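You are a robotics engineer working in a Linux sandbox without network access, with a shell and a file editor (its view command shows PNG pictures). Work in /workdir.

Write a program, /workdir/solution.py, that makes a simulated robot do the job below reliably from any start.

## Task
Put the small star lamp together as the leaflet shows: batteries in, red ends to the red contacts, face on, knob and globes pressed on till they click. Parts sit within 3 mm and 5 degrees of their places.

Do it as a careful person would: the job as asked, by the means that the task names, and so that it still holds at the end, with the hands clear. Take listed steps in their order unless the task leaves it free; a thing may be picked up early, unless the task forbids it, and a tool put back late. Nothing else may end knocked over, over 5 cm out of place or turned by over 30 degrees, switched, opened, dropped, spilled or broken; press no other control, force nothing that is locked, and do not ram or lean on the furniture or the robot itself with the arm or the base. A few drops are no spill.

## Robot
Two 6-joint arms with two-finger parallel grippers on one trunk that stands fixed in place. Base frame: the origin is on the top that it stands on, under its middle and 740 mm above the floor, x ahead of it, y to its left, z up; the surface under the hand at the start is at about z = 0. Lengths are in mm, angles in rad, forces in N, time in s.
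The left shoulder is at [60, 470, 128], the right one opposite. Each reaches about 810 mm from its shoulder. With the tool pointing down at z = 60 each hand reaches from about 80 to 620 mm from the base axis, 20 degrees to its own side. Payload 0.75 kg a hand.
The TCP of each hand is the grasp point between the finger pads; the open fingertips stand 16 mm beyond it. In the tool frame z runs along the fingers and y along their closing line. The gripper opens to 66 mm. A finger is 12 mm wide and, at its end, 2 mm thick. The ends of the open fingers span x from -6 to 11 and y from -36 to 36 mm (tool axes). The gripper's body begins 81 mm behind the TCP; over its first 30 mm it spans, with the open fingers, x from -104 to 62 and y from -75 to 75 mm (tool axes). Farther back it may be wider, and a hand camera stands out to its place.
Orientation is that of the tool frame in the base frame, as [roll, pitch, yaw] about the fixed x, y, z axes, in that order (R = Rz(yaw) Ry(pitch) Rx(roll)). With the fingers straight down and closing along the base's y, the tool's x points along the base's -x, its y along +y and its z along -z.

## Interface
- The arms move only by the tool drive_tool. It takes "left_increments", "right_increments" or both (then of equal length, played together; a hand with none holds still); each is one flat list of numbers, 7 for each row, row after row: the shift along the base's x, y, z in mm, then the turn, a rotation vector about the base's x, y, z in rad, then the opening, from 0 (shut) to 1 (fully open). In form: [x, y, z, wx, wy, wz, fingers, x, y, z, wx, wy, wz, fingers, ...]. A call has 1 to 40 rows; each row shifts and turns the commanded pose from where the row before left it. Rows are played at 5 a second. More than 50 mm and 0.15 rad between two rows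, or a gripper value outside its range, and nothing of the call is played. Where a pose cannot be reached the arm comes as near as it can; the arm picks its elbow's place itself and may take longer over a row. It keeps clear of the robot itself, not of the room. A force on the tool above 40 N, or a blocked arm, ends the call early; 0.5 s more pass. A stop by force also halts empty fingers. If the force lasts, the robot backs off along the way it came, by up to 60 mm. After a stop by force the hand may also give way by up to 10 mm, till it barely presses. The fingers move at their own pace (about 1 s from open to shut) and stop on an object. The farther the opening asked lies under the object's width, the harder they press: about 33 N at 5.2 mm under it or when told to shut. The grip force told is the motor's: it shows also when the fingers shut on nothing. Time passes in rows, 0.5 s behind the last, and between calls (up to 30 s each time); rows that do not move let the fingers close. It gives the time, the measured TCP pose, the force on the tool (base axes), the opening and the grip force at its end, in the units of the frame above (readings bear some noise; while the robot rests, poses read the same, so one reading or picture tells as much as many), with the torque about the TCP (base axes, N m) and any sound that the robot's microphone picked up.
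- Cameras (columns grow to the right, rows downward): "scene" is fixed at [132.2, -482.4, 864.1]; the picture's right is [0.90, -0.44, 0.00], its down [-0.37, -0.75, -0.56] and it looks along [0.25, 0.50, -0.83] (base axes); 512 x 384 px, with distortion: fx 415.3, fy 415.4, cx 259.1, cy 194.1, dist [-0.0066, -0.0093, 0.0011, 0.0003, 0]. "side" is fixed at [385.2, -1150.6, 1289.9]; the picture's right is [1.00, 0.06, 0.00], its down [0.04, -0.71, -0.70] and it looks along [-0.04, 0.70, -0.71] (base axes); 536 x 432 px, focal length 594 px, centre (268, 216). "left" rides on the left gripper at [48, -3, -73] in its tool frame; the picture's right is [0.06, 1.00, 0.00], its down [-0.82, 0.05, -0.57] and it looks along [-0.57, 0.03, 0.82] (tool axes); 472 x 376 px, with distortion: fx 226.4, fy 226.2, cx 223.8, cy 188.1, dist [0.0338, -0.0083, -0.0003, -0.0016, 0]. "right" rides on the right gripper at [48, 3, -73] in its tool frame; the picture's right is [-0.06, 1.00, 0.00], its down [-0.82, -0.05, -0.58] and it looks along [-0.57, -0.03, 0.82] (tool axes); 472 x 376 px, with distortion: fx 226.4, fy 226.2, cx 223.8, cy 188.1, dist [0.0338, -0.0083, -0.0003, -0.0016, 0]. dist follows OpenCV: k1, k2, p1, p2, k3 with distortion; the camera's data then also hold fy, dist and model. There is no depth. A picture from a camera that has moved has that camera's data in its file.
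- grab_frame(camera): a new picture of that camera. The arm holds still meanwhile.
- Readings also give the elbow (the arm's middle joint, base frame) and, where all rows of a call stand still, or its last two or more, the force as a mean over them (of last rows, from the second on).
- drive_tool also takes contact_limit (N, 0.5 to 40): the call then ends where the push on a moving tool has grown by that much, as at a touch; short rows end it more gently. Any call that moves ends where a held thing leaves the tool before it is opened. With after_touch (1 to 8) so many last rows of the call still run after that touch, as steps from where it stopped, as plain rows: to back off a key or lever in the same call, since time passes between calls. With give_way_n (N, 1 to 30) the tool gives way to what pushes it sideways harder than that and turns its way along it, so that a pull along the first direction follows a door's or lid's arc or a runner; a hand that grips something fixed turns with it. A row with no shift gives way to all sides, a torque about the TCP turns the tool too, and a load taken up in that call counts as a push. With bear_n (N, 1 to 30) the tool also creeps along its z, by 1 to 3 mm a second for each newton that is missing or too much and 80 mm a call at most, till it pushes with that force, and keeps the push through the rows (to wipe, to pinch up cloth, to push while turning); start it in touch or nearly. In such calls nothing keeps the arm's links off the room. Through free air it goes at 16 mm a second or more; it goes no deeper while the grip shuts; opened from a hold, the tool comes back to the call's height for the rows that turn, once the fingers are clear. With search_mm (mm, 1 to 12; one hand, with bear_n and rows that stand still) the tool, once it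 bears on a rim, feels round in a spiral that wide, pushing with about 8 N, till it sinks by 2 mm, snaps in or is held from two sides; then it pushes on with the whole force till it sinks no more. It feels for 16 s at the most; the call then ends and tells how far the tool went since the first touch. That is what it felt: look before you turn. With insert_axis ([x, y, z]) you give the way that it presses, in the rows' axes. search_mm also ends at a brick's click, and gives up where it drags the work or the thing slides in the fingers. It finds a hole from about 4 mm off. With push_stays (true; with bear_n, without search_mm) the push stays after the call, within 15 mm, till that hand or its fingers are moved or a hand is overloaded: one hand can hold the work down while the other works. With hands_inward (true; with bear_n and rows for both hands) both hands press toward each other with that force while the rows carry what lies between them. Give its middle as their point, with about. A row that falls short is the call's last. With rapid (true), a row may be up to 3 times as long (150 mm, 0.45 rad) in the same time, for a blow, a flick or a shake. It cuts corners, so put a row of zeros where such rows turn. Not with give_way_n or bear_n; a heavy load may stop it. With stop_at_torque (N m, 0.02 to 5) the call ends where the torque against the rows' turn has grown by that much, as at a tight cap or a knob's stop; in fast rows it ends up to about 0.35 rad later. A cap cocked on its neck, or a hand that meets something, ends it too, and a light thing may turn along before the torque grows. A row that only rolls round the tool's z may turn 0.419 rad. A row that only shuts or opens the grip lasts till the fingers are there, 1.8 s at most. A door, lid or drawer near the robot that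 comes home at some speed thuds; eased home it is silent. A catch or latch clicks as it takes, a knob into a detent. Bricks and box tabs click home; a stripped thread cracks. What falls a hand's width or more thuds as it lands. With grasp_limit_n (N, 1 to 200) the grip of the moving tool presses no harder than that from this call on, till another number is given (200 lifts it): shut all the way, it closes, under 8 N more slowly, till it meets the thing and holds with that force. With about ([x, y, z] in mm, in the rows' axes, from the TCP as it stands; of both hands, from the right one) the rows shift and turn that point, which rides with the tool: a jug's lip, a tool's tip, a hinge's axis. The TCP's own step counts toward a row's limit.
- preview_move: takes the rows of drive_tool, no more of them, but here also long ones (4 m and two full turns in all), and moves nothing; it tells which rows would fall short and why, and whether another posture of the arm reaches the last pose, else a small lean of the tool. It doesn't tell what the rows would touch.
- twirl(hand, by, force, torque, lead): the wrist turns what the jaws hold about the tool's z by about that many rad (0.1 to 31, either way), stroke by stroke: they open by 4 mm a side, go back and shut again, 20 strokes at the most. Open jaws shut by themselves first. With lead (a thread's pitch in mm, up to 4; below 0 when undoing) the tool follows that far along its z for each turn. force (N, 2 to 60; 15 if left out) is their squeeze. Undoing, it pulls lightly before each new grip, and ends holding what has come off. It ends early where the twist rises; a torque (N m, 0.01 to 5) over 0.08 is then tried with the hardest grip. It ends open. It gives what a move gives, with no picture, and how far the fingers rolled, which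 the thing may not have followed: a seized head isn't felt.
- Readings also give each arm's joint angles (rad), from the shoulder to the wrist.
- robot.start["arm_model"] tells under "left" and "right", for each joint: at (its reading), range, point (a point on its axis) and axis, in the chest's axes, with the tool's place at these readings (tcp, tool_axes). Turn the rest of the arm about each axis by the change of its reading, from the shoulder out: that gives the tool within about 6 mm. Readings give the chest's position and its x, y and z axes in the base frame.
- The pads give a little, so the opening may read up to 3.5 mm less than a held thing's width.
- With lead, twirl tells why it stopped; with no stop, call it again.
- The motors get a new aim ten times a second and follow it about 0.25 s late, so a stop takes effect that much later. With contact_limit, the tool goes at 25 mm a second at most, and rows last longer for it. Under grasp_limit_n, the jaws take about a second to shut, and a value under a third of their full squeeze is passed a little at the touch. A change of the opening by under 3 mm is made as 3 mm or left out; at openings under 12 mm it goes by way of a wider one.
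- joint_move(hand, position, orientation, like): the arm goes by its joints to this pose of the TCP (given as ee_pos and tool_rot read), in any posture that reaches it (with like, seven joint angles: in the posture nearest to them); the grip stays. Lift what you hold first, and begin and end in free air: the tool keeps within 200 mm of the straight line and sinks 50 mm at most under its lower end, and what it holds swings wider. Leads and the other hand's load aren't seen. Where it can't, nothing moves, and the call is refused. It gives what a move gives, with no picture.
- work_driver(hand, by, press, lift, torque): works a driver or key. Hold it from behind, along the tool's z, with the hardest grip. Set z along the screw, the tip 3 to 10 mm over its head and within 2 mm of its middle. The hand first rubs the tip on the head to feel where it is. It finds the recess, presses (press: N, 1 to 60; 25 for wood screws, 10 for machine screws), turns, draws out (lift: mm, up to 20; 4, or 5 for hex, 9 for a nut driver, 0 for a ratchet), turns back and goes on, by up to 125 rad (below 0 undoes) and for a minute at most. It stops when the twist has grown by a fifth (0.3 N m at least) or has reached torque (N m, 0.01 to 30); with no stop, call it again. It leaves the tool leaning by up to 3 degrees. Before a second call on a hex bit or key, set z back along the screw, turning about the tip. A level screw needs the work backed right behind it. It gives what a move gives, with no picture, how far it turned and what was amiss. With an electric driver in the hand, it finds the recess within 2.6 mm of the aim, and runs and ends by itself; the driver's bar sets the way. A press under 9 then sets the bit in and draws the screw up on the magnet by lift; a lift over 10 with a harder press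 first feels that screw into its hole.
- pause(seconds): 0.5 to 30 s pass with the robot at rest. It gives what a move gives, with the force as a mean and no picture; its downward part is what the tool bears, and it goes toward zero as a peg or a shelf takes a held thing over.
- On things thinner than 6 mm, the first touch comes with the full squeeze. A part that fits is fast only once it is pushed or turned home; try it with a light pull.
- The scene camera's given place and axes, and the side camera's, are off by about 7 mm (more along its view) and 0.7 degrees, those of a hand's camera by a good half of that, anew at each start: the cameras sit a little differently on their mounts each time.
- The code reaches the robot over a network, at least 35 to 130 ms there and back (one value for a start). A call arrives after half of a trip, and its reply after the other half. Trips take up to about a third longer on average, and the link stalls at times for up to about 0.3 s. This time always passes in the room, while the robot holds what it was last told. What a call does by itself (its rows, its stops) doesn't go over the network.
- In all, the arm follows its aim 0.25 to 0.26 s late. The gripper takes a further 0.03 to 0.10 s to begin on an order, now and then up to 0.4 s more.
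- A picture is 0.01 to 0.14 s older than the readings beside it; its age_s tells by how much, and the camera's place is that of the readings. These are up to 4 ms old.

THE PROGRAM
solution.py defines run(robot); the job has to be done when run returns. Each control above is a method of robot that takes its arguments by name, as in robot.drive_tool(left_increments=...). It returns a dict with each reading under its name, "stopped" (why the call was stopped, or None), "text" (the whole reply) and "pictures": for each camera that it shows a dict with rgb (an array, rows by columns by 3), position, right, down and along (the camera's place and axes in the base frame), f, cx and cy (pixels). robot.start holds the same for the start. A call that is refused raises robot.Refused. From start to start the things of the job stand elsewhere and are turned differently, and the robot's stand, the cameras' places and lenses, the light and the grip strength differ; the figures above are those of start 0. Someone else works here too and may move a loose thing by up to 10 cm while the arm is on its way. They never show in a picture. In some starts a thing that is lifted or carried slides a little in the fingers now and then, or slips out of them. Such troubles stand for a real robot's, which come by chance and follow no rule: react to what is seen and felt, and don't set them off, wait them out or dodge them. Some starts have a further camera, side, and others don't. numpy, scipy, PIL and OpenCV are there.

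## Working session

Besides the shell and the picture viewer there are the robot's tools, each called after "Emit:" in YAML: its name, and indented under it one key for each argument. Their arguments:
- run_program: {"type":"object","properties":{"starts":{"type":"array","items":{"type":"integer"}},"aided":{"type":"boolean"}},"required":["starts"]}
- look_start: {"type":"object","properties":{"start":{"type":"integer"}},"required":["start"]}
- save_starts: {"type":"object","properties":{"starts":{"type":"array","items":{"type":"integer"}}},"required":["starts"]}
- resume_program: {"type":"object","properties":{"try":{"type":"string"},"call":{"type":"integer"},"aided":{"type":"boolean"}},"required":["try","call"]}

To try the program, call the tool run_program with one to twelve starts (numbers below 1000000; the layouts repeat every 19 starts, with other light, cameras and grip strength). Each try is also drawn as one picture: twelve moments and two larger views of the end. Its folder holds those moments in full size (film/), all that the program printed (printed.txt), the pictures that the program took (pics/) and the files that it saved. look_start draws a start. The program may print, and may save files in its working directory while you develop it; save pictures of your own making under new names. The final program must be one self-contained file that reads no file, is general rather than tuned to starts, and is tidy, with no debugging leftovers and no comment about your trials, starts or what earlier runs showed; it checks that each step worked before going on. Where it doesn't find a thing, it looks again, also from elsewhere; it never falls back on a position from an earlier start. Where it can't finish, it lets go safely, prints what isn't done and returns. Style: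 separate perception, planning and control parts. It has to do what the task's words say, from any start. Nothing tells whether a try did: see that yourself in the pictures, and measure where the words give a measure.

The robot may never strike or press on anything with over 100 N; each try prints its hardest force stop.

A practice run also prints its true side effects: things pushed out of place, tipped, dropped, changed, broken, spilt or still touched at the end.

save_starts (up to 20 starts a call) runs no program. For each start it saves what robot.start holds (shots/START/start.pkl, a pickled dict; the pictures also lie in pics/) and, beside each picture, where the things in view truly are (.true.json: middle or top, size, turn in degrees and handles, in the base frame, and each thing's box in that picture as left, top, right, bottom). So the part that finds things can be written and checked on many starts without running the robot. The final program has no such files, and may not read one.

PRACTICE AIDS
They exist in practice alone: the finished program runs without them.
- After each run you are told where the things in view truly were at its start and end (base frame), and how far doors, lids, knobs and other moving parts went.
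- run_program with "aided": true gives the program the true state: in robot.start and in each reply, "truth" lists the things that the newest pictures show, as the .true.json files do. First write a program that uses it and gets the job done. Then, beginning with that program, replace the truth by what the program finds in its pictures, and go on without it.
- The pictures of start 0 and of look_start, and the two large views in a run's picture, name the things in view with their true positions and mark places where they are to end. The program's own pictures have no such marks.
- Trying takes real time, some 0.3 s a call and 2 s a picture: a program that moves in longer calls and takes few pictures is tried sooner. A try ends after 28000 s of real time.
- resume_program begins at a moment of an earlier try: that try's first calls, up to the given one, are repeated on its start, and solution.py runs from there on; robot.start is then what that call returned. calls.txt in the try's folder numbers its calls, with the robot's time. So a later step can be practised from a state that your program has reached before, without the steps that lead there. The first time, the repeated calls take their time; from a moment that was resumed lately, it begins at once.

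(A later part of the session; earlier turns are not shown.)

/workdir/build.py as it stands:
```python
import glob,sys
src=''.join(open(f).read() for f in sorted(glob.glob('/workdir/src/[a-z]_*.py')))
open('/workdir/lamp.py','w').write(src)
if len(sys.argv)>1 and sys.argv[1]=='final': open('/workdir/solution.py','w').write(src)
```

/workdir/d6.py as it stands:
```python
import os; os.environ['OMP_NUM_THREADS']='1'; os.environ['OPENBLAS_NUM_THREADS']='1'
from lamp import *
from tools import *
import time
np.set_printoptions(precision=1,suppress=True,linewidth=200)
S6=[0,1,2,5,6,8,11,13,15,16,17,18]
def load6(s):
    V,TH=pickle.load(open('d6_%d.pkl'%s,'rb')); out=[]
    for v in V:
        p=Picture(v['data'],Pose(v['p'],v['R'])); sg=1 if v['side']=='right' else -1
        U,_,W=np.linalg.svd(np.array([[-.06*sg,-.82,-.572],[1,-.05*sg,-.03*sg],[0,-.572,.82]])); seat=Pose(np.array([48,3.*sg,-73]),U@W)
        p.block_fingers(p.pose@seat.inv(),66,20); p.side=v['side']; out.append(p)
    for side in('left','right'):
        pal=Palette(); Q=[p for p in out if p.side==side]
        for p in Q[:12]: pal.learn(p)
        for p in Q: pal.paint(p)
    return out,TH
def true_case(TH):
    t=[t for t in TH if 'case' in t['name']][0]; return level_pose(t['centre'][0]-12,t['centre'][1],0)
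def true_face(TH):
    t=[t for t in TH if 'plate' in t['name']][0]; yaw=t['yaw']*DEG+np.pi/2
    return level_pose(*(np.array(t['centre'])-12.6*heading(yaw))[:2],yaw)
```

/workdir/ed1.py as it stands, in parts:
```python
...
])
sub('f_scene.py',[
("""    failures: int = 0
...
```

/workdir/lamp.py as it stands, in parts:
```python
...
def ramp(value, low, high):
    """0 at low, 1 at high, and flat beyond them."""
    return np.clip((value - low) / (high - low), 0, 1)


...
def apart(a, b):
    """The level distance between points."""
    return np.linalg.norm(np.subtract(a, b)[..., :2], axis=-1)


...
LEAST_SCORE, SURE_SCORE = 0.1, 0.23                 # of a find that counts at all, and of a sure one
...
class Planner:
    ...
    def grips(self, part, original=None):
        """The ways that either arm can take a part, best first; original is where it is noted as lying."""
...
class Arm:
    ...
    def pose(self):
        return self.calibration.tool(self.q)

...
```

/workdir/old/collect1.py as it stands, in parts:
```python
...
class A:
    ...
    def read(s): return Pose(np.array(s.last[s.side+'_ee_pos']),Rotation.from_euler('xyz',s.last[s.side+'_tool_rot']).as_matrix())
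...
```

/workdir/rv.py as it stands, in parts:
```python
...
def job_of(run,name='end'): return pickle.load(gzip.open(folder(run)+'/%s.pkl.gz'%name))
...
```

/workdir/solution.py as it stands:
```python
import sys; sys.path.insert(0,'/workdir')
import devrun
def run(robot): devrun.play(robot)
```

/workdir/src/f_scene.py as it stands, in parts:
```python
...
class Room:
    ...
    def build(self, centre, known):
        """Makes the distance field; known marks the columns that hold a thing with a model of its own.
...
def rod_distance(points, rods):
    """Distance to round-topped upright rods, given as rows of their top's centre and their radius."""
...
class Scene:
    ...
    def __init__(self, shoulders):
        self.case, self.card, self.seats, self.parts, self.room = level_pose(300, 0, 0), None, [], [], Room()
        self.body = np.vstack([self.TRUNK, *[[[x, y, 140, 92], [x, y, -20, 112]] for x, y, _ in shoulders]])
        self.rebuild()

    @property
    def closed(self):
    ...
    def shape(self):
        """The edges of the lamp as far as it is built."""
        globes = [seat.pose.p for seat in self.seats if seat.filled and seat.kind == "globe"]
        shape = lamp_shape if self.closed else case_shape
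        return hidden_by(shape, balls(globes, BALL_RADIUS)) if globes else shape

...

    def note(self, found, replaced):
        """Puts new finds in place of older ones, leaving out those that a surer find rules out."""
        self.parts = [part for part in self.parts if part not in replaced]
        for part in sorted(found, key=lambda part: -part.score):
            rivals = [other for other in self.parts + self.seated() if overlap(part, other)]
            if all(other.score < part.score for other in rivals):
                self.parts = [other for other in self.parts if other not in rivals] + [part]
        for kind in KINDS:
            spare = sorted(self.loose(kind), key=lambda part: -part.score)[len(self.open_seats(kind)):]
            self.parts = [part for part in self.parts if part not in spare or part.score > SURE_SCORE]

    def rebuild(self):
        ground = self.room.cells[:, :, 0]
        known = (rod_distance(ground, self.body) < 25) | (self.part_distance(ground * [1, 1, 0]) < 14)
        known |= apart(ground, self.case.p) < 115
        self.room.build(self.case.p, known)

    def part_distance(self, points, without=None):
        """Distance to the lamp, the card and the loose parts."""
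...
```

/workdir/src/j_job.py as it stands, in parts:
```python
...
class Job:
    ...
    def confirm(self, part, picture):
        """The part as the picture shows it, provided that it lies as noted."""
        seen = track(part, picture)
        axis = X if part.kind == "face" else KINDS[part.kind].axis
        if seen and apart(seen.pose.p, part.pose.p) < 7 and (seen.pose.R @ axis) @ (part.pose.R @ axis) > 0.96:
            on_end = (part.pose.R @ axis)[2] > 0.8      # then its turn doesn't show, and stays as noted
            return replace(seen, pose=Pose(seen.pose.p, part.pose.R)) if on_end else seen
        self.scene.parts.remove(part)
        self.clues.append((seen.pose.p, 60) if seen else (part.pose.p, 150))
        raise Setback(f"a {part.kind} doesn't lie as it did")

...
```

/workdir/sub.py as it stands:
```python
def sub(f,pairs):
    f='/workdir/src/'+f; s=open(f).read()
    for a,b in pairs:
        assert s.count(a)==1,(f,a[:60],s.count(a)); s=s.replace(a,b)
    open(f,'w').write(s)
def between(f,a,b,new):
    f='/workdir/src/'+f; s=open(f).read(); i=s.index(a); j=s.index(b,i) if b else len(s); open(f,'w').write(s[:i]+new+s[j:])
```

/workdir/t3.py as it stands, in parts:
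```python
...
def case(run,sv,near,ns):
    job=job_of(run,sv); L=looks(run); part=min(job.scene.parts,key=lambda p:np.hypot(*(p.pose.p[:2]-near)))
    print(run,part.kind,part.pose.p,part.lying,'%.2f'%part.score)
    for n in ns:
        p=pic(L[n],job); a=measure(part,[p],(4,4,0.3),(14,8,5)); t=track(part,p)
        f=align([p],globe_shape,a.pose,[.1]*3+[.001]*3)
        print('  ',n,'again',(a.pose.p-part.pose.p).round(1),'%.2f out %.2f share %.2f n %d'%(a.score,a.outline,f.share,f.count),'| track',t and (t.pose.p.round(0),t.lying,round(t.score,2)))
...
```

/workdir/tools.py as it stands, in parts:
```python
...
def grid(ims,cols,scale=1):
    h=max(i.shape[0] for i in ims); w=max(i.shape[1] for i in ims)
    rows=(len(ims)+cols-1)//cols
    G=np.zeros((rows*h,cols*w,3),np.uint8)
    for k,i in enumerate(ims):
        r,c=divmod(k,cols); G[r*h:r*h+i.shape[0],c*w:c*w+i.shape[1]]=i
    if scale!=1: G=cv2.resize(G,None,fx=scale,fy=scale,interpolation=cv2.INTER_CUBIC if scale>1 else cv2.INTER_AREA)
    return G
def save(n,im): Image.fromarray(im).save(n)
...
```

Emit:
run_program:
  starts: [207,226,245]

```text
start 207: the program ran to its end; ended at 1124 s after 706 calls; force stops 0; side effects: none; picture: runs/037_start207/film.png
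truly, at the start (base frame, mm): star face plate middle [319.0, 353.0, 10.0], turned -60.0 degrees; battery middle [514.0, -144.0, 7.0], turned -107.0 degrees; battery middle [571.0, -136.0, 7.0], turned -177.0 degrees; lamp globe middle [328.0, -208.0, 13.0], turned 65.0 degrees; lamp globe middle [279.0, -134.0, 13.0], turned 160.0 degrees; lamp globe middle [74.0, -100.0, 13.0], turned 74.0 degrees; lamp globe middle [80.0, -194.0, 13.0], turned 132.0 degrees; lamp globe middle [158.0, -217.0, 13.0], turned -177.0 degrees; lamp globe middle [341.0, -104.0, 13.0], turned -133.0 degrees; dimmer knob middle [513.0, -265.0, 7.0], turned 8.0 degrees; star lamp case middle [315.0, 70.0, 29.0], turned -90.0 degrees; cinnamon tin middle [308.0, -285.0, 43.0], turned -124.0 degrees; cloves tin middle [228.0, -285.0, 43.0], turned -56.0 degrees; poppy seeds tin middle [388.0, -285.0, 43.0], turned -107.0 degrees; battery card middle [426.0, -155.0, 6.0], turned -90.0 degrees; mace tin middle [308.0, -365.0, 43.0], turned -90.0 degrees
truly, at the end (base frame, mm): star face plate middle [315.0, 68.0, 40.0], turned -91.0 degrees; lamp globe middle [326.0, 141.0, 68.0], turned -136.0 degrees; lamp globe middle [241.0, 114.0, 68.0], turned -137.0 degrees; lamp globe middle [240.0, 24.0, 68.0], turned 100.0 degrees; lamp globe middle [302.0, 68.0, 68.0], turned -164.0 degrees; lamp globe middle [325.0, -4.0, 68.0], turned 27.0 degrees; lamp globe middle [378.0, 68.0, 68.0], turned -120.0 degrees; dimmer knob middle [259.0, 69.0, 45.0], turned 156.0 degrees; mace tin middle [308.0, -365.0, 43.0], turned -90.0 degrees; thyme tin middle [388.0, -365.0, 43.0], turned -73.0 degrees; paprika tin middle [228.0, -365.0, 43.0], turned -107.0 degrees; short divider middle [395.0,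 -514.0, 27.0], turned -90.0 degrees; salt mill head middle [323.0, 555.0, 20.0], turned 90.0 degrees; cinnamon tin middle [308.0, -285.0, 43.0], turned -124.0 degrees; short divider middle [433.0, -514.0, 27.0], turned -90.0 degrees; poppy seeds tin middle [388.0, -285.0, 43.0], turned -107.0 degrees
706 the lamp is together
calls 706 pics 186 cpu 129 real 884 MB 416

start 226: the program ran to its end; ended at 1012 s after 671 calls; force stops 0; side effects: none; picture: runs/037_start226/film.png
truly, at the start (base frame, mm): star face plate middle [319.0, 353.0, 10.0], turned -60.0 degrees; battery middle [514.0, -144.0, 7.0], turned -107.0 degrees; battery middle [571.0, -136.0, 7.0], turned -177.0 degrees; lamp globe middle [328.0, -208.0, 13.0], turned 65.0 degrees; lamp globe middle [279.0, -134.0, 13.0], turned 160.0 degrees; lamp globe middle [74.0, -100.0, 13.0], turned 74.0 degrees; lamp globe middle [80.0, -194.0, 13.0], turned 132.0 degrees; lamp globe middle [158.0, -217.0, 13.0], turned -177.0 degrees; lamp globe middle [341.0, -105.0, 13.0], turned -133.0 degrees; dimmer knob middle [513.0, -266.0, 7.0], turned 7.0 degrees; star lamp case middle [315.0, 70.0, 29.0], turned -90.0 degrees; cinnamon tin middle [308.0, -285.0, 43.0], turned -124.0 degrees; poppy seeds tin middle [388.0, -285.0, 43.0], turned -107.0 degrees; cloves tin middle [228.0, -285.0, 43.0], turned -56.0 degrees; battery card middle [425.0, -155.0, 6.0], turned -90.0 degrees; mace tin middle [308.0, -365.0, 43.0], turned -90.0 degrees
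truly, at the end (base frame, mm): star face plate middle [314.0, 66.0, 40.0], turned -93.0 degrees; lamp globe middle [377.0, 64.0, 68.0], turned -139.0 degrees; lamp globe middle [327.0, 138.0, 68.0], turned -119.0 degrees; lamp globe middle [239.0, 24.0, 68.0], turned -136.0 degrees; lamp globe middle [241.0, 114.0, 68.0], turned -164.0 degrees; lamp globe middle [323.0, -6.0, 68.0], turned 32.0 degrees; lamp globe middle [301.0, 67.0, 68.0], turned -165.0 degrees; dimmer knob middle [258.0, 68.0, 45.0], turned 79.0 degrees; mace tin middle [308.0, -365.0, 43.0], turned -90.0 degrees; thyme tin middle [388.0, -365.0, 43.0], turned -73.0 degrees; paprika tin middle [228.0, -365.0, 43.0], turned -107.0 degrees; short divider middle [395.0, -514.0, 27.0], turned -90.0 degrees; cinnamon tin middle [308.0, -285.0, 43.0], turned -124.0 degrees; salt mill head middle [323.0, 555.0, 20.0], turned 90.0 degrees; short divider middle [433.0, -514.0, 27.0], turned -90.0 degrees; poppy seeds tin middle [388.0, -285.0, 43.0], turned -107.0 degrees
671 the lamp is together
calls 671 pics 162 cpu 109 real 796 MB 414

start 245: the program ran to its end; ended at 1454 s after 864 calls; force stops 0; side effects: none; picture: runs/037_start245/film.png
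truly, at the start (base frame, mm): star face plate middle [319.0, 353.0, 10.0], turned -60.0 degrees; battery middle [514.0, -144.0, 7.0], turned -107.0 degrees; battery middle [571.0, -136.0, 7.0], turned -177.0 degrees; lamp globe middle [328.0, -208.0, 13.0], turned 65.0 degrees; lamp globe middle [279.0, -134.0, 13.0], turned 160.0 degrees; lamp globe middle [74.0, -100.0, 13.0], turned 74.0 degrees; lamp globe middle [80.0, -194.0, 13.0], turned 132.0 degrees; lamp globe middle [158.0, -217.0, 13.0], turned -177.0 degrees; lamp globe middle [341.0, -105.0, 13.0], turned -133.0 degrees; dimmer knob middle [513.0, -266.0, 7.0], turned 7.0 degrees; poppy seeds tin middle [388.0, -285.0, 43.0], turned -107.0 degrees; cinnamon tin middle [308.0, -285.0, 43.0], turned -124.0 degrees; battery card middle [425.0, -155.0, 6.0], turned -90.0 degrees; cloves tin middle [228.0, -285.0, 43.0], turned -56.0 degrees; thyme tin middle [388.0, -365.0, 43.0], turned -73.0 degrees; star lamp case middle [315.0, 70.0, 29.0], turned -90.0 degrees
truly, at the end (base frame, mm): star face plate middle [314.0, 70.0, 40.0], turned -90.0 degrees; battery middle [280.0, 70.0, 17.0], turned -91.0 degrees; battery middle [322.0, 70.0, 17.0], turned -89.0 degrees; lamp globe middle [239.0, 115.0, 68.0], turned 93.0 degrees; lamp globe middle [324.0, 143.0, 68.0], turned -152.0 degrees; lamp globe middle [301.0, 70.0, 68.0], turned -164.0 degrees; lamp globe middle [325.0, -2.0, 68.0], turned 106.0 degrees; lamp globe middle [240.0, 25.0, 68.0], turned 120.0 degrees; lamp globe middle [377.0, 71.0, 68.0], turned -120.0 degrees; dimmer knob middle [258.0, 70.0, 45.0], turned -178.0 degrees; mace tin middle [308.0, -365.0, 43.0], turned -90.0 degrees; thyme tin middle [388.0, -365.0, 43.0],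 turned -73.0 degrees; paprika tin middle [228.0, -365.0, 43.0], turned -107.0 degrees; short divider middle [395.0, -514.0, 27.0], turned -90.0 degrees; cinnamon tin middle [308.0, -285.0, 43.0], turned -124.0 degrees; salt mill head middle [323.0, 555.0, 20.0], turned 90.0 degrees
132 a battery doesn't lie as it did
209 no battery was found that can be taken
564 a globe doesn't lie as it did
864 the lamp is together
calls 864 pics 225 cpu 165 real 1100 MB 413
```

```bash
cd /workdir && cp final_035.py solution.py; for r in 037_start245 037_start207 037_start226 034_start150; do echo $r; grep "MOVE b\|>>\|survey" runs/$r/trace.txt | sed 's/ g([^)]*)//g' | cut -c1-170 | head -14; done; ls runs/037_start245/*.gz
```

```text
037_start245
102 survey [302.3  68.4   0. ] 450 f(307,345,-0.1 0.66) b(513,-145,7.0 0.37) b(571,-137,7.0 0.28) k(514,-266,7.0 0.26)
104 MOVE b(513,-145,7.0 0.37) right 73/28 o30 c2.7 -> put [100.  90.   7.] 149/29 c15.7
128 MOVE b(99,89,7.0 1.00) left 59/11 o66 c0.4 -> SEAT [323.3  68.4  17. ] 0/0 c0.5
132 >> a battery doesn't lie as it did
142 survey [100.9  89.5   7. ] 150 f(307,345,-0.1 0.66) b(571,-137,7.0 0.28) k(514,-266,7.0 0.26) b(182,54,7.0 0.37)
144 MOVE b(182,54,7.0 0.37) left -29/1 o30 c0.1 -> put [100. 120.   7.] -75/0 c7.6
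172 MOVE b(99,119,7.0 1.00) left 14/0 o66 c0.2 -> SEAT [281.3  68.3  17. ] 0/0 c0.3
209 >> no battery was found that can be taken
264 survey [302.2  68.5   0. ] 510 f(307,345,-0.4 0.63) b(572,-137,7.0 0.32) k(513,-267,7.0 0.32)
266 MOVE b(572,-137,7.0 0.32) right -86/24 o66 c1.8 -> put [160. -90.   7.] 75/0 c13.1
292 MOVE b(159,-89,7.0 1.00) left -105/11 o66 c0.2 -> SEAT [323.5  67.   17. ] -179/0 c0.4
564 >> a globe doesn't lie as it did
571 survey [ 336.8 -103.4   20.2] 60
781 survey [301.8  67.5   0. ] 570
037_start207
102 survey [302.2  68.    0. ] 450 f(307,344,-0.8 0.59) b(571,-137,7.0 0.53) b(513,-145,7.0 0.51) k(512,-267,7.0 0.40)
104 MOVE b(513,-145,7.0 0.51) right -15/36 o66 c6.1 -> put [130.  30.   7.] 14/0 c15.7
125 MOVE b(129,30,7.0 1.00) left 14/0 o66 c0.2 -> SEAT [323.2  68.1  17. ] 0/0 c0.3
167 MOVE b(571,-137,7.0 0.53) right -175/28 o30 c32.3 -> put [130.  30.   7.] -59/30 c45.4
193 MOVE b(129,29,7.0 1.00) left 30/0 o66 c1.0 -> SEAT [281.1  68.1  17. ] 0/0 c1.1
631 survey [301.4  66.3   0. ] 480
706 >> the lamp is together
037_start226
100 survey [302.   68.1   0. ] 450 f(307,344,-0.3 0.65) b(513,-144,7.0 0.49) b(571,-137,7.0 0.45) k(512,-266,7.0 0.37)
102 MOVE b(513,-144,7.0 0.49) right -106/14 o30 c1.8 -> put [160. -90.   7.] 14/15 c14.2
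130 MOVE b(160,-89,7.0 1.00) left -75/11 o66 c0.2 -> SEAT [281.  68.  17.] -179/0 c0.4
170 MOVE b(571,-137,7.0 0.45) right -87/24 o66 c11.5 -> put [130.  30.   7.] 14/0 c21.3
192 MOVE b(129,29,7.0 1.00) left 14/0 o66 c0.2 -> SEAT [322.8  68.5  17. ] 0/0 c0.3
671 >> the lamp is together
034_start150
101 survey [302.3  68.5   0. ] 450 f(306,345,-1.2 0.58) b(513,-145,7.0 0.42) b(571,-136,7.0 0.37) k(512,-266,7.0 0.31)
103 MOVE b(513,-145,7.0 0.42) right -106/13 o30 c1.5 -> put [220. -60.   7.] 150/14 c13.6
125 MOVE b(219,-60,7.0 1.00) left 60/0 o66 c0.3 -> SEAT [281.3  68.4  17. ] -179/0 c0.5
170 MOVE b(571,-136,7.0 0.37) right -86/24 o66 c48.0 -> put [130.  30.   7.] 14/0 c57.8
175 >> a battery doesn't lie as it did
186 survey [ 571.9 -137.3    7. ] 150 f(306,345,-1.2 0.58) b(523,-206,7.0 0.37) k(512,-267,7.0 0.34)
188 MOVE b(523,-206,7.0 0.37) right 97/12 o66 c0.7 -> put [100.  90.   7.] 45/0 c10.8
212 MOVE b(102,89,7.0 1.00) left 45/0 o66 c0.2 -> SEAT [323.1  68.5  17. ] -179/0 c0.4
698 survey [301.4  65.6   0. ] 510
777 >> the lamp is together
runs/037_start245/end.pkl.gz
runs/037_start245/survey1.pkl.gz
runs/037_start245/survey2.pkl.gz
runs/037_start245/survey3.pkl.gz
runs/037_start245/survey4.pkl.gz
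runs/037_start245/survey5.pkl.gz
```

```bash
cd /workdir && cat > x7.py <<'E'
import sys
from rv import *
np.set_printoptions(precision=1,suppress=True,linewidth=200)
ims=[]
for run,s in [('037_start245','survey2'),('037_start245','survey3'),('037_start207','survey1'),('034_start150','survey1')]:
    job=job_of(run,s); room=job.scene.room
    z=room.cells[...,2]
    solid=(room.field+6*ramp(z,10,30)*(z<90))<=0.01
    h=(solid*z).max(-1)
    a=cv2.applyColorMap(np.uint8(h/280*255),cv2.COLORMAP_JET)[...,::-1].copy(); a[h==0]=255
    a=cv2.resize(a,None,fx=5,fy=5,interpolation=cv2.INTER_NEAREST)
    for p in job.scene.parts: cv2.circle(a,(int((p.pose.p[1]+655)/2),int((p.pose.p[0]+145)/2)),4,(0,0,0),-1)
    ims.append(np.ascontiguousarray(a[::-1,::-1]))
    b=[p for p in job.scene.parts if apart(p.pose.p,[571,-137,0])<15][0]
    print(run,s,[round(g.cost,1) for g in job.planner.grips(b)[:5]])
save('v/a.png',grid(ims,2))
E
python3 x7.py
```

```text
037_start245 survey2 []
037_start245 survey3 [np.float64(1.8), np.float64(5.6), np.float64(12.9), np.float64(35.6), np.float64(44.9)]
037_start207 survey1 [np.float64(32.3), np.float64(46.8), np.float64(47.3), np.float64(48.9), np.float64(49.6)]
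034_start150 survey1 [np.float64(48.0)]
```

View /workdir/v/a.png

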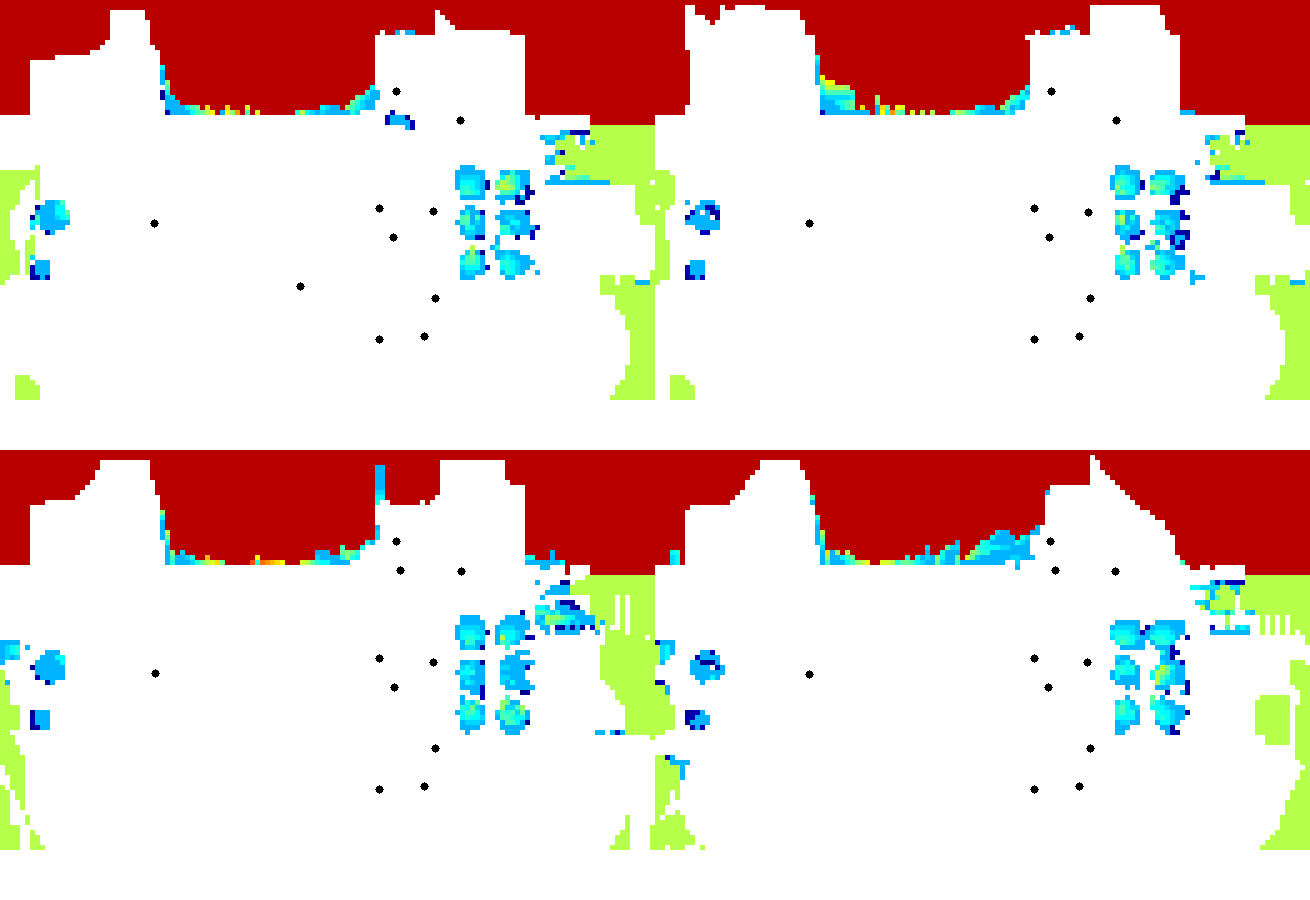

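```bash
cd /workdir && cat > x8.py <<'E'
import sys
from rv import *
def hm(job):
    room=job.scene.room
    z=room.cells[...,2]
    solid=(room.field+6*ramp(z,10,30)*(z<90))<=0.01
    h=(solid*z).max(-1)
    a=cv2.applyColorMap(np.uint8(h/280*255),cv2.COLORMAP_JET)[...,::-1].copy(); a[h==0]=255
    a=cv2.resize(a,None,fx=3,fy=3,interpolation=cv2.INTER_NEAREST)
    for p in job.scene.parts: cv2.circle(a,(int((p.pose.p[1]+655)*.3),int((p.pose.p[0]+145)*.3)),3,(0,0,0),-1)
    return np.ascontiguousarray(a[::-1,::-1])
if __name__=='__main__':
    ims=[]
    for run,s in [('037_start245','survey1'),('037_start245','survey4'),('037_start245','survey5'),('033_start140','survey1'),('033_start140','survey2'),('032_start121','survey2')]:
        ims.append(hm(job_of(run,s)))
    save('v/a.png',grid(ims,3))
E
python3 x8.py
```

```text
(no output)
```

View /workdir/v/a.png

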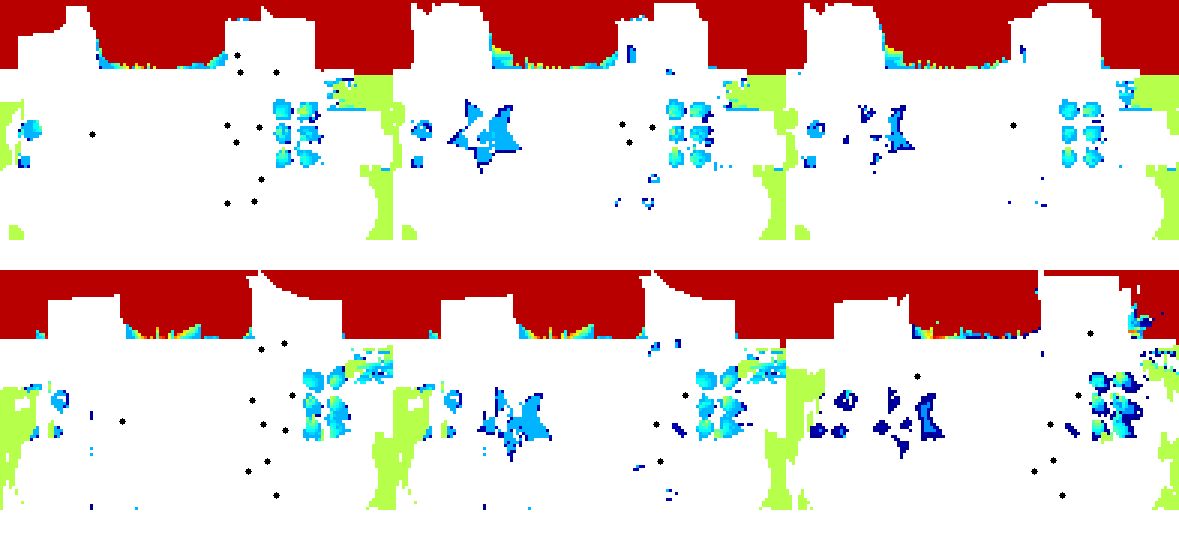

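```bash
cd /workdir && grep -n "parts.remove" src/*.py && python3 - <<'E'
from sub import *
sub('f_scene.py',[("""        self.body = np.vstack([self.TRUNK, *[[[x, y, 140, 92], [x, y, -20, 112]] for x, y, _ in shoulders]])
""","""        self.body = np.vstack([self.TRUNK, *[[[x, y, 140, 92], [x, y, -20, 112]] for x, y, _ in shoulders]])
        self.ground = self.room.cells[:, :, 0] * [1, 1, 0]
        self.vacated = np.zeros(self.ground.shape[:2], bool)
"""),
("""    def note(self, found, replaced):
        \"\"\"Puts new finds in place of older ones, leaving out those that a surer find rules out.\"\"\"
        self.parts = [part for part in self.parts if part not in replaced]
""","""    def forget(self, part):
        \"\"\"Strikes a part off; what older pictures show in its place is no obstacle.\"\"\"
        if part.score > SURE_SCORE:
            self.vacated |= self.part_distance(self.ground) < np.minimum(self.part_distance(self.ground, part), 14)
        self.parts.remove(part)

    def note(self, found, replaced):
        \"\"\"Puts new finds in place of older ones, leaving out those that a surer find rules out.\"\"\"
        for part in replaced:
            self.forget(part)
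"""),
("""        ground = self.room.cells[:, :, 0]
        known = (rod_distance(ground, self.body) < 25) | (self.part_distance(ground * [1, 1, 0]) < 14)
        known |= apart(ground, self.case.p) < 115
        self.room.build(self.case.p, known)
""","""        known = (rod_distance(self.ground, self.body) < 25) | (self.part_distance(self.ground) < 14)
        self.room.build(self.case.p, known | self.vacated | (apart(self.ground, self.case.p) < 115))
""")])
s=open('src/j_job.py').read().replace('self.scene.parts.remove(','self.scene.forget('); open('src/j_job.py','w').write(s)
E
python3 build.py; awk 'length>120' src/*.py; grep -n "forget" src/*.py
cat > x9.py <<'E'
import sys,time
from rv import *
from x8 import hm
def fresh(job):
    sc=job.scene; sc.ground=sc.room.cells[:,:,0]*[1,1,0]; sc.vacated=np.zeros(sc.ground.shape[:2],bool); return job
ims=[]
for run,s in [('037_start245','survey2'),('037_start245','survey4'),('037_start245','survey5'),('033_start140','survey2'),('032_start121','survey2'),('032_start121','survey3')]:
    first=fresh(job_of(run,'survey1')); job=fresh(job_of(run,s))
    t=time.time()
    for p in list(first.scene.parts): first.scene.forget(p)
    t=time.time()-t
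    job.scene.vacated=first.scene.vacated; job.scene.rebuild(); ims.append(hm(job))
    print(run,s,round(t,2),[(p.kind[0],[round(float(g.cost),1) for g in job.planner.grips(p)[:1]]) for p in job.scene.parts])
save('v/a.png',grid(ims,3))
for run,s in [('037_start245','survey1'),('037_start245','survey3'),('037_start207','survey1'),('037_start226','survey1'),('034_start150','survey1')]:
    job=job_of(run,s); room=job.scene.room; z=room.cells[...,2]; base=room.field+6*ramp(z,10,30)*(z<90)
    b=[p for p in job.scene.parts if apart(p.pose.p,[571,-137,0])<15][0]; job.scene.parts=[b]; out=[]
    for k in (6,3,0):
        room.field=np.float32(base-k*ramp(z,10,30)*(z<90)); out.append([round(float(g.cost)) for g in job.planner.grips(b)[:2]])
    print(run,s,out)
E
python3 x9.py
```

```text
src/j_job.py:153:        self.scene.parts.remove(part)
src/j_job.py:176:            self.scene.parts.remove(part)
src/j_job.py:186:        self.scene.parts.remove(part)
src/j_job.py:245:        self.scene.parts.remove(move.part)
src/f_scene.py:166:    def forget(self, part):
src/f_scene.py:175:            self.forget(part)
src/j_job.py:153:        self.scene.forget(part)
src/j_job.py:176:            self.scene.forget(part)
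src/j_job.py:186:        self.scene.forget(part)
src/j_job.py:245:        self.scene.forget(move.part)
037_start245 survey2 0.1 [('f', [0.0]), ('g', [2.7]), ('g', [0.1]), ('g', [0.3]), ('g', [0.4]), ('g', [0.0]), ('b', [15.4]), ('k', [0.0]), ('g', [0.1]), ('b', [0.1])]
037_start245 survey4 0.09 [('g', [2.5]), ('g', [0.0]), ('g', [0.0])]
037_start245 survey5 0.09 [('g', [0.3])]
033_start140 survey2 0.1 [('g', [14.1]), ('g', [0.0]), ('g', [0.1])]
032_start121 survey2 0.1 [('g', [0.0]), ('g', [0.0]), ('g', [0.0]), ('g', [23.4]), ('g', [0.1]), ('g', [0.1]), ('k', [0.0])]
032_start121 survey3 0.11 [('g', [0.2])]
037_start245 survey1 [[15, 16], [15, 16], [15, 16]]
037_start245 survey3 [[2, 4], [2, 4], [2, 4]]
037_start207 survey1 [[32, 47], [32, 47], [32, 47]]
037_start226 survey1 [[11, 18], [11, 18], [11, 18]]
034_start150 survey1 [[48], [42, 48], [31, 48]]
```

View /workdir/v/a.png

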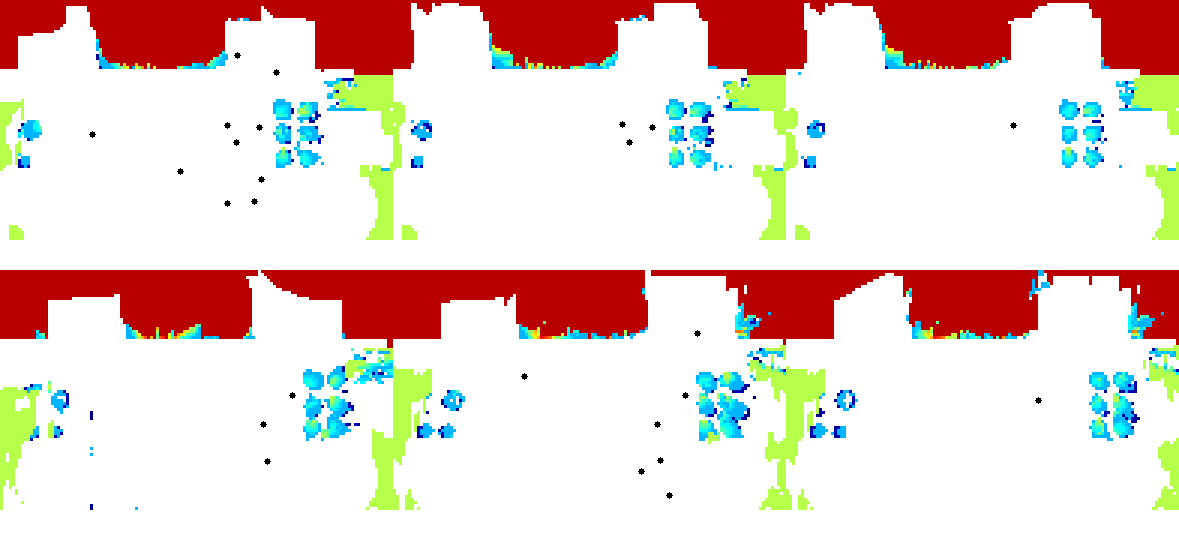

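```bash
cd /workdir && python3 build.py final && cp solution.py final_038.py && rm -rf src_bak_038 && cp -r src src_bak_038 && python3 -c "import solution"
```

```text
(no output)
```

Emit:
run_program:
  starts: [214,215,216,217,218,264,224]

```text
start 214: the program ran to its end; ended at 968 s after 648 calls; force stops 0; side effects: none; picture: runs/038_start214/film.png
truly, at the start (base frame, mm): star face plate middle [287.0, 348.0, 10.0], turned -94.0 degrees; battery middle [109.0, -89.0, 7.0], turned -57.0 degrees; battery middle [503.0, -143.0, 7.0], turned 82.0 degrees; lamp globe middle [221.0, -147.0, 13.0], turned -168.0 degrees; lamp globe middle [141.0, -146.0, 13.0], turned 84.0 degrees; lamp globe middle [5.0, -108.0, 13.0], turned -58.0 degrees; lamp globe middle [278.0, -195.0, 13.0], turned 84.0 degrees; lamp globe middle [332.0, -96.0, 13.0], turned 42.0 degrees; lamp globe middle [538.0, -224.0, 13.0], turned -28.0 degrees; dimmer knob middle [476.0, -265.0, 7.0], turned -167.0 degrees; poppy seeds tin middle [388.0, -285.0, 43.0], turned -107.0 degrees; cinnamon tin middle [308.0, -285.0, 43.0], turned -124.0 degrees; star lamp case middle [315.0, 70.0, 29.0], turned -90.0 degrees; battery card middle [426.0, -155.0, 6.0], turned -90.0 degrees; cloves tin middle [228.0, -285.0, 43.0], turned -56.0 degrees; thyme tin middle [388.0, -365.0, 43.0], turned -73.0 degrees
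truly, at the end (base frame, mm): star face plate middle [314.0, 66.0, 40.0], turned -89.0 degrees; battery middle [322.0, 66.0, 17.0], turned -89.0 degrees; battery middle [280.0, 65.0, 17.0], turned -90.0 degrees; lamp globe middle [239.0, 109.0, 68.0], turned -119.0 degrees; lamp globe middle [240.0, 20.0, 68.0], turned 109.0 degrees; lamp globe middle [326.0, -6.0, 68.0], turned -29.0 degrees; lamp globe middle [377.0, 67.0, 68.0], turned -133.0 degrees; lamp globe middle [301.0, 66.0, 68.0], turned 166.0 degrees; lamp globe middle [323.0, 138.0, 68.0], turned -117.0 degrees; dimmer knob middle [258.0, 65.0, 45.0], turned 105.0 degrees; mace tin middle [308.0, -365.0, 43.0], turned -90.0 degrees; thyme tin middle [388.0, -365.0, 43.0], turned -73.0 degrees; paprika tin middle [228.0, -365.0, 43.0], turned -107.0 degrees; short divider middle [395.0, -514.0, 27.0], turned -90.0 degrees; cinnamon tin middle [308.0, -285.0, 43.0], turned -124.0 degrees; salt mill head middle [323.0, 555.0, 20.0], turned 90.0 degrees
the lamp is together

start 215: the program ran to its end; ended at 946 s after 609 calls; force stops 0; side effects: none; picture: runs/038_start215/film.png
truly, at the start (base frame, mm): star face plate middle [314.0, 252.0, 10.0], turned 2.0 degrees; battery middle [455.0, -279.0, 7.0], turned 175.0 degrees; battery middle [517.0, -336.0, 7.0], turned 97.0 degrees; lamp globe middle [140.0, -185.0, 13.0], turned 147.0 degrees; lamp globe middle [262.0, -294.0, 13.0], turned 112.0 degrees; lamp globe middle [256.0, -199.0, 13.0], turned 95.0 degrees; lamp globe middle [111.0, -252.0, 13.0], turned 32.0 degrees; lamp globe middle [341.0, -242.0, 13.0], turned -138.0 degrees; lamp globe middle [541.0, -273.0, 13.0], turned -151.0 degrees; dimmer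 knob middle [195.0, -179.0, 7.0], turned 62.0 degrees; star lamp case middle [315.0, -30.0, 29.0], turned -90.0 degrees; mace tin middle [308.0, -465.0, 43.0], turned -90.0 degrees; thyme tin middle [388.0, -465.0, 43.0], turned -73.0 degrees; cinnamon tin middle [308.0, -385.0, 43.0], turned -124.0 degrees; poppy seeds tin middle [388.0, -385.0, 43.0], turned -107.0 degrees; paprika tin middle [228.0, -465.0, 43.0], turned -107.0 degrees
truly, at the end (base frame, mm): star face plate middle [311.0, -33.0, 40.0], turned -89.0 degrees; battery middle [320.0, -33.0, 17.0], turned -88.0 degrees; battery middle [278.0, -35.0, 17.0], turned -87.0 degrees; lamp globe middle [375.0, -32.0, 68.0], turned 77.0 degrees; lamp globe middle [239.0, -80.0, 68.0], turned 97.0 degrees; lamp globe middle [299.0, -34.0, 68.0], turned -73.0 degrees; lamp globe middle [320.0, 39.0, 68.0], turned -13.0 degrees; lamp globe middle [236.0, 9.0, 68.0], turned 121.0 degrees; lamp globe middle [325.0, -106.0, 68.0], turned 93.0 degrees; dimmer knob middle [256.0, -35.0, 45.0], turned 63.0 degrees; mace tin middle [308.0, -465.0, 43.0], turned -90.0 degrees; cinnamon tin middle [308.0, -385.0, 43.0], turned -124.0 degrees; thyme tin middle [388.0, -465.0, 43.0], turned -73.0 degrees; poppy seeds tin middle [388.0, -385.0, 43.0], turned -107.0 degrees; salt mill head middle [323.0, 455.0, 20.0], turned 90.0 degrees; paprika tin middle [228.0, -465.0, 43.0], turned -107.0 degrees
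the lamp is together

start 216: the program ran to its end; ended at 912 s after 574 calls; force stops 0; side effects: none; picture: runs/038_start216/film.png
truly, at the start (base frame, mm): star face plate middle [262.0, 252.0, 10.0], turned -60.0 degrees; battery middle [221.0, -297.0, 7.0], turned -140.0 degrees; battery middle [493.0, -217.0, 7.0], turned -28.0 degrees; lamp globe middle [241.0, -227.0, 13.0], turned -152.0 degrees; lamp globe middle [339.0, -319.0, 13.0], turned -94.0 degrees; lamp globe middle [87.0, -170.0, 13.0], turned -31.0 degrees; lamp globe middle [6.0, -269.0, 13.0], turned -166.0 degrees; lamp globe middle [120.0, -233.0, 13.0], turned -17.0 degrees; lamp globe middle [323.0, -185.0, 13.0], turned -70.0 degrees; dimmer knob middle [509.0, -294.0, 7.0], turned 157.0 degrees; poppy seeds tin middle [388.0, -385.0, 43.0], turned -107.0 degrees; pepper mill barrel middle [358.0, 540.0, 46.0], turned 90.0 degrees; thyme tin middle [388.0, -465.0, 43.0], turned -73.0 degrees; cinnamon tin middle [308.0, -385.0, 43.0], turned -124.0 degrees; mace tin middle [308.0, -465.0, 43.0], turned -90.0 degrees; salt mill head middle [323.0, 455.0, 20.0], turned 90.0 degrees
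truly, at the end (base frame, mm): star face plate middle [311.0, -36.0, 40.0], turned -89.0 degrees; battery middle [278.0, -36.0, 17.0], turned -89.0 degrees; battery middle [320.0, -36.0, 18.0], turned -90.0 degrees; lamp globe middle [238.0, -82.0, 68.0], turned 107.0 degrees; lamp globe middle [324.0, -108.0, 68.0], turned -146.0 degrees; lamp globe middle [299.0, -36.0, 68.0], turned -163.0 degrees; lamp globe middle [237.0, 8.0, 68.0], turned 79.0 degrees; lamp globe middle [322.0, 36.0, 68.0], turned -44.0 degrees; lamp globe middle [375.0, -35.0, 68.0], turned -166.0 degrees; dimmer knob middle [256.0, -37.0, 45.0], turned -141.0 degrees; mace tin middle [308.0, -465.0, 43.0], turned -90.0 degrees; cinnamon tin middle [308.0, -385.0, 43.0], turned -124.0 degrees; thyme tin middle [388.0, -465.0, 43.0], turned -73.0 degrees; poppy seeds tin middle [388.0, -385.0, 43.0], turned -107.0 degrees; salt mill head middle [323.0, 455.0, 20.0], turned 90.0 degrees; paprika tin middle [228.0, -465.0, 43.0], turned -107.0 degrees
a globe doesn't lie as it did
the lamp is together

start 217: the program ran to its end; ended at 1039 s after 661 calls; force stops 0; side effects: none; picture: runs/038_start217/film.png
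truly, at the start (base frame, mm): star face plate middle [201.0, 265.0, 10.0], turned -9.0 degrees; battery middle [522.0, -311.0, 7.0], turned 61.0 degrees; battery middle [365.0, -253.0, 11.0], turned 75.0 degrees; lamp globe middle [113.0, -193.0, 13.0], turned 73.0 degrees; lamp globe middle [288.0, -224.0, 13.0], turned 34.0 degrees; lamp globe middle [38.0, -274.0, 13.0], turned -49.0 degrees; lamp globe middle [212.0, -256.0, 13.0], turned 89.0 degrees; lamp globe middle [161.0, -261.0, 13.0], turned -28.0 degrees; lamp globe middle [460.0, -360.0, 13.0], turned 12.0 degrees; dimmer knob middle [386.0, -198.0, 7.0], turned 113.0 degrees; star lamp case middle [315.0, -30.0, 29.0], turned -90.0 degrees; cinnamon tin middle [308.0, -385.0, 43.0], turned -124.0 degrees; poppy seeds tin middle [388.0, -385.0, 43.0], turned -107.0 degrees; cloves tin middle [228.0, -385.0, 43.0], turned -56.0 degrees; mace tin middle [308.0, -465.0, 43.0], turned -90.0 degrees; thyme tin middle [388.0, -465.0, 43.0], turned -73.0 degrees
truly, at the end (base frame, mm): star face plate middle [315.0, -34.0, 40.0], turned -89.0 degrees; battery middle [281.0, -33.0, 17.0], turned -90.0 degrees; battery middle [323.0, -33.0, 17.0], turned -89.0 degrees; lamp globe middle [302.0, -33.0, 68.0], turned 91.0 degrees; lamp globe middle [241.0, -78.0, 68.0], turned 40.0 degrees; lamp globe middle [326.0, -105.0, 68.0], turned 46.0 degrees; lamp globe middle [240.0, 11.0, 68.0], turned -118.0 degrees; lamp globe middle [378.0, -32.0, 68.0], turned 43.0 degrees; lamp globe middle [325.0, 39.0, 68.0], turned -60.0 degrees; dimmer knob middle [259.0, -34.0, 45.0], turned 113.0 degrees; mace tin middle [308.0, -465.0, 43.0], turned -90.0 degrees; cinnamon tin middle [308.0, -385.0, 43.0], turned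 -124.0 degrees; thyme tin middle [388.0, -465.0, 43.0], turned -73.0 degrees; poppy seeds tin middle [388.0, -385.0, 43.0], turned -107.0 degrees; salt mill head middle [323.0, 455.0, 20.0], turned 90.0 degrees; paprika tin middle [228.0, -465.0, 43.0], turned -107.0 degrees
a battery doesn't lie as it did
the lamp is together

start 218: the program ran to its end; ended at 1151 s after 719 calls; force stops 0; side effects: none; picture: runs/038_start218/film.png
truly, at the start (base frame, mm): star face plate middle [280.0, 347.0, 10.0], turned -180.0 degrees; battery middle [254.0, -86.0, 7.0], turned -5.0 degrees; battery middle [455.0, -73.0, 7.0], turned 90.0 degrees; lamp globe middle [133.0, -95.0, 13.0], turned 157.0 degrees; lamp globe middle [102.0, -231.0, 13.0], turned -167.0 degrees; lamp globe middle [212.0, -191.0, 13.0], turned 19.0 degrees; lamp globe middle [76.0, -99.0, 13.0], turned -71.0 degrees; lamp globe middle [459.0, -274.0, 13.0], turned -29.0 degrees; lamp globe middle [342.0, -182.0, 13.0], turned -22.0 degrees; dimmer knob middle [494.0, -80.0, 7.0], turned -25.0 degrees; star lamp case middle [315.0, 70.0, 29.0], turned -90.0 degrees; cinnamon tin middle [308.0, -285.0, 43.0], turned -124.0 degrees; poppy seeds tin middle [388.0, -285.0, 43.0], turned -107.0 degrees; cloves tin middle [228.0, -285.0, 43.0], turned -56.0 degrees; battery card middle [426.0, -155.0, 6.0], turned -90.0 degrees; mace tin middle [308.0, -365.0, 43.0], turned -90.0 degrees
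truly, at the end (base frame, mm): star face plate middle [313.0, 70.0, 40.0], turned -88.0 degrees; battery middle [280.0, 69.0, 17.0], turned -88.0 degrees; battery middle [321.0, 70.0, 17.0], turned -90.0 degrees; lamp globe middle [326.0, -2.0, 68.0], turned -102.0 degrees; lamp globe middle [300.0, 70.0, 68.0], turned -22.0 degrees; lamp globe middle [238.0, 113.0, 68.0], turned -148.0 degrees; lamp globe middle [322.0, 143.0, 68.0], turned 123.0 degrees; lamp globe middle [376.0, 72.0, 68.0], turned -102.0 degrees; lamp globe middle [240.0, 23.0, 68.0], turned 90.0 degrees; dimmer knob middle [258.0, 69.0, 45.0], turned 6.0 degrees; mace tin middle [308.0, -365.0, 43.0], turned -90.0 degrees; thyme tin middle [388.0, -365.0, 43.0], turned -73.0 degrees; paprika tin middle [228.0, -365.0, 43.0], turned -107.0 degrees; short divider middle [395.0, -514.0, 27.0], turned -90.0 degrees; cinnamon tin middle [308.0, -285.0, 43.0], turned -124.0 degrees; short divider middle [433.0, -514.0, 27.0], turned -90.0 degrees
a globe wouldn't go on
the lamp is together

start 264: the program ran to its end; ended at 1185 s after 752 calls; force stops 0; side effects: none; picture: runs/038_start264/film.png
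truly, at the start (base frame, mm): star face plate middle [319.0, 353.0, 10.0], turned -60.0 degrees; battery middle [514.0, -144.0, 7.0], turned -107.0 degrees; battery middle [571.0, -136.0, 7.0], turned -177.0 degrees; lamp globe middle [328.0, -208.0, 13.0], turned 65.0 degrees; lamp globe middle [279.0, -134.0, 13.0], turned 160.0 degrees; lamp globe middle [74.0, -100.0, 13.0], turned 74.0 degrees; lamp globe middle [80.0, -194.0, 13.0], turned 132.0 degrees; lamp globe middle [158.0, -217.0, 13.0], turned -177.0 degrees; lamp globe middle [341.0, -104.0, 13.0], turned -133.0 degrees; dimmer knob middle [513.0, -265.0, 7.0], turned 8.0 degrees; poppy seeds tin middle [388.0, -285.0, 43.0], turned -107.0 degrees; cinnamon tin middle [308.0, -285.0, 43.0], turned -124.0 degrees; star lamp case middle [315.0, 70.0, 29.0], turned -90.0 degrees; battery card middle [426.0, -155.0, 6.0], turned -90.0 degrees; cloves tin middle [228.0, -285.0, 43.0], turned -56.0 degrees; thyme tin middle [388.0, -365.0, 43.0], turned -73.0 degrees
truly, at the end (base frame, mm): star face plate middle [316.0, 70.0, 40.0], turned -90.0 degrees; lamp globe middle [326.0, 142.0, 68.0], turned 88.0 degrees; lamp globe middle [241.0, 114.0, 68.0], turned -135.0 degrees; lamp globe middle [241.0, 25.0, 68.0], turned 106.0 degrees; lamp globe middle [302.0, 70.0, 68.0], turned -160.0 degrees; lamp globe middle [326.0, -3.0, 68.0], turned 19.0 degrees; lamp globe middle [378.0, 69.0, 68.0], turned -115.0 degrees; dimmer knob middle [259.0, 70.0, 45.0], turned 179.0 degrees; mace tin middle [308.0, -365.0, 43.0], turned -90.0 degrees; thyme tin middle [388.0, -365.0, 43.0], turned -73.0 degrees; paprika tin middle [228.0, -365.0, 43.0], turned -107.0 degrees; short divider middle [395.0, -514.0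, 27.0], turned -90.0 degrees; cinnamon tin middle [308.0, -285.0, 43.0], turned -124.0 degrees; salt mill head middle [323.0, 555.0, 20.0], turned 90.0 degrees; short divider middle [433.0, -514.0, 27.0], turned -90.0 degrees; poppy seeds tin middle [388.0, -285.0, 43.0], turned -107.0 degrees
the lamp is together

start 224: the program ran to its end; ended at 970 s after 632 calls; force stops 0; side effects: none; picture: runs/038_start224/film.png
truly, at the start (base frame, mm): star face plate middle [268.0, 314.0, 10.0], turned 0.0 degrees; battery middle [212.0, -148.0, 7.0], turned -177.0 degrees; battery middle [564.0, -258.0, 7.0], turned 170.0 degrees; lamp globe middle [309.0, -239.0, 13.0], turned -23.0 degrees; lamp globe middle [104.0, -204.0, 13.0], turned -17.0 degrees; lamp globe middle [293.0, -169.0, 17.0], turned 111.0 degrees; lamp globe middle [249.0, -245.0, 13.0], turned 15.0 degrees; lamp globe middle [517.0, -170.0, 13.0], turned 87.0 degrees; lamp globe middle [31.0, -207.0, 13.0], turned -14.0 degrees; dimmer knob middle [138.0, -131.0, 7.0], turned 155.0 degrees; star lamp case middle [315.0, 20.0, 29.0], turned -90.0 degrees; cinnamon tin middle [308.0, -335.0, 43.0], turned -124.0 degrees; poppy seeds tin middle [388.0, -335.0, 43.0], turned -107.0 degrees; cloves tin middle [228.0, -335.0, 43.0], turned -56.0 degrees; leaflet middle [555.0, 119.0, 133.0], turned -93.0 degrees; mace tin middle [308.0, -415.0, 43.0], turned -90.0 degrees
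truly, at the end (base frame, mm): star face plate middle [315.0, 19.0, 40.0], turned -90.0 degrees; battery middle [281.0, 18.0, 17.0], turned -89.0 degrees; battery middle [323.0, 18.0, 17.0], turned -89.0 degrees; lamp globe middle [325.0, 90.0, 68.0], turned 69.0 degrees; lamp globe middle [240.0, 62.0, 68.0], turned -91.0 degrees; lamp globe middle [326.0, -54.0, 68.0], turned 111.0 degrees; lamp globe middle [302.0, 18.0, 68.0], turned 73.0 degrees; lamp globe middle [378.0, 18.0, 68.0], turned 88.0 degrees; lamp globe middle [241.0, -27.0, 68.0], turned -30.0 degrees; dimmer knob middle [259.0, 18.0, 45.0], turned 154.0 degrees; mace tin middle [308.0, -415.0, 43.0], turned -90.0 degrees; thyme tin middle [388.0, -415.0, 43.0], turned -73.0 degrees; cinnamon tin middle [308.0, -335.0, 43.0], turned -124.0 degrees; poppy seeds tin middle [388.0, -335.0, 43.0], turned -107.0 degrees; paprika tin middle [228.0, -415.0, 43.0], turned -107.0 degrees; salt mill head middle [323.0, 505.0, 20.0], turned 90.0 degrees
the lamp is together
```

```bash
cd /workdir && cmp solution.py final_038.py && echo same && ls runs | tail -8
```

```text
same
037_start245
038_start214
038_start215
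038_start216
038_start217
038_start218
038_start224
038_start264
```

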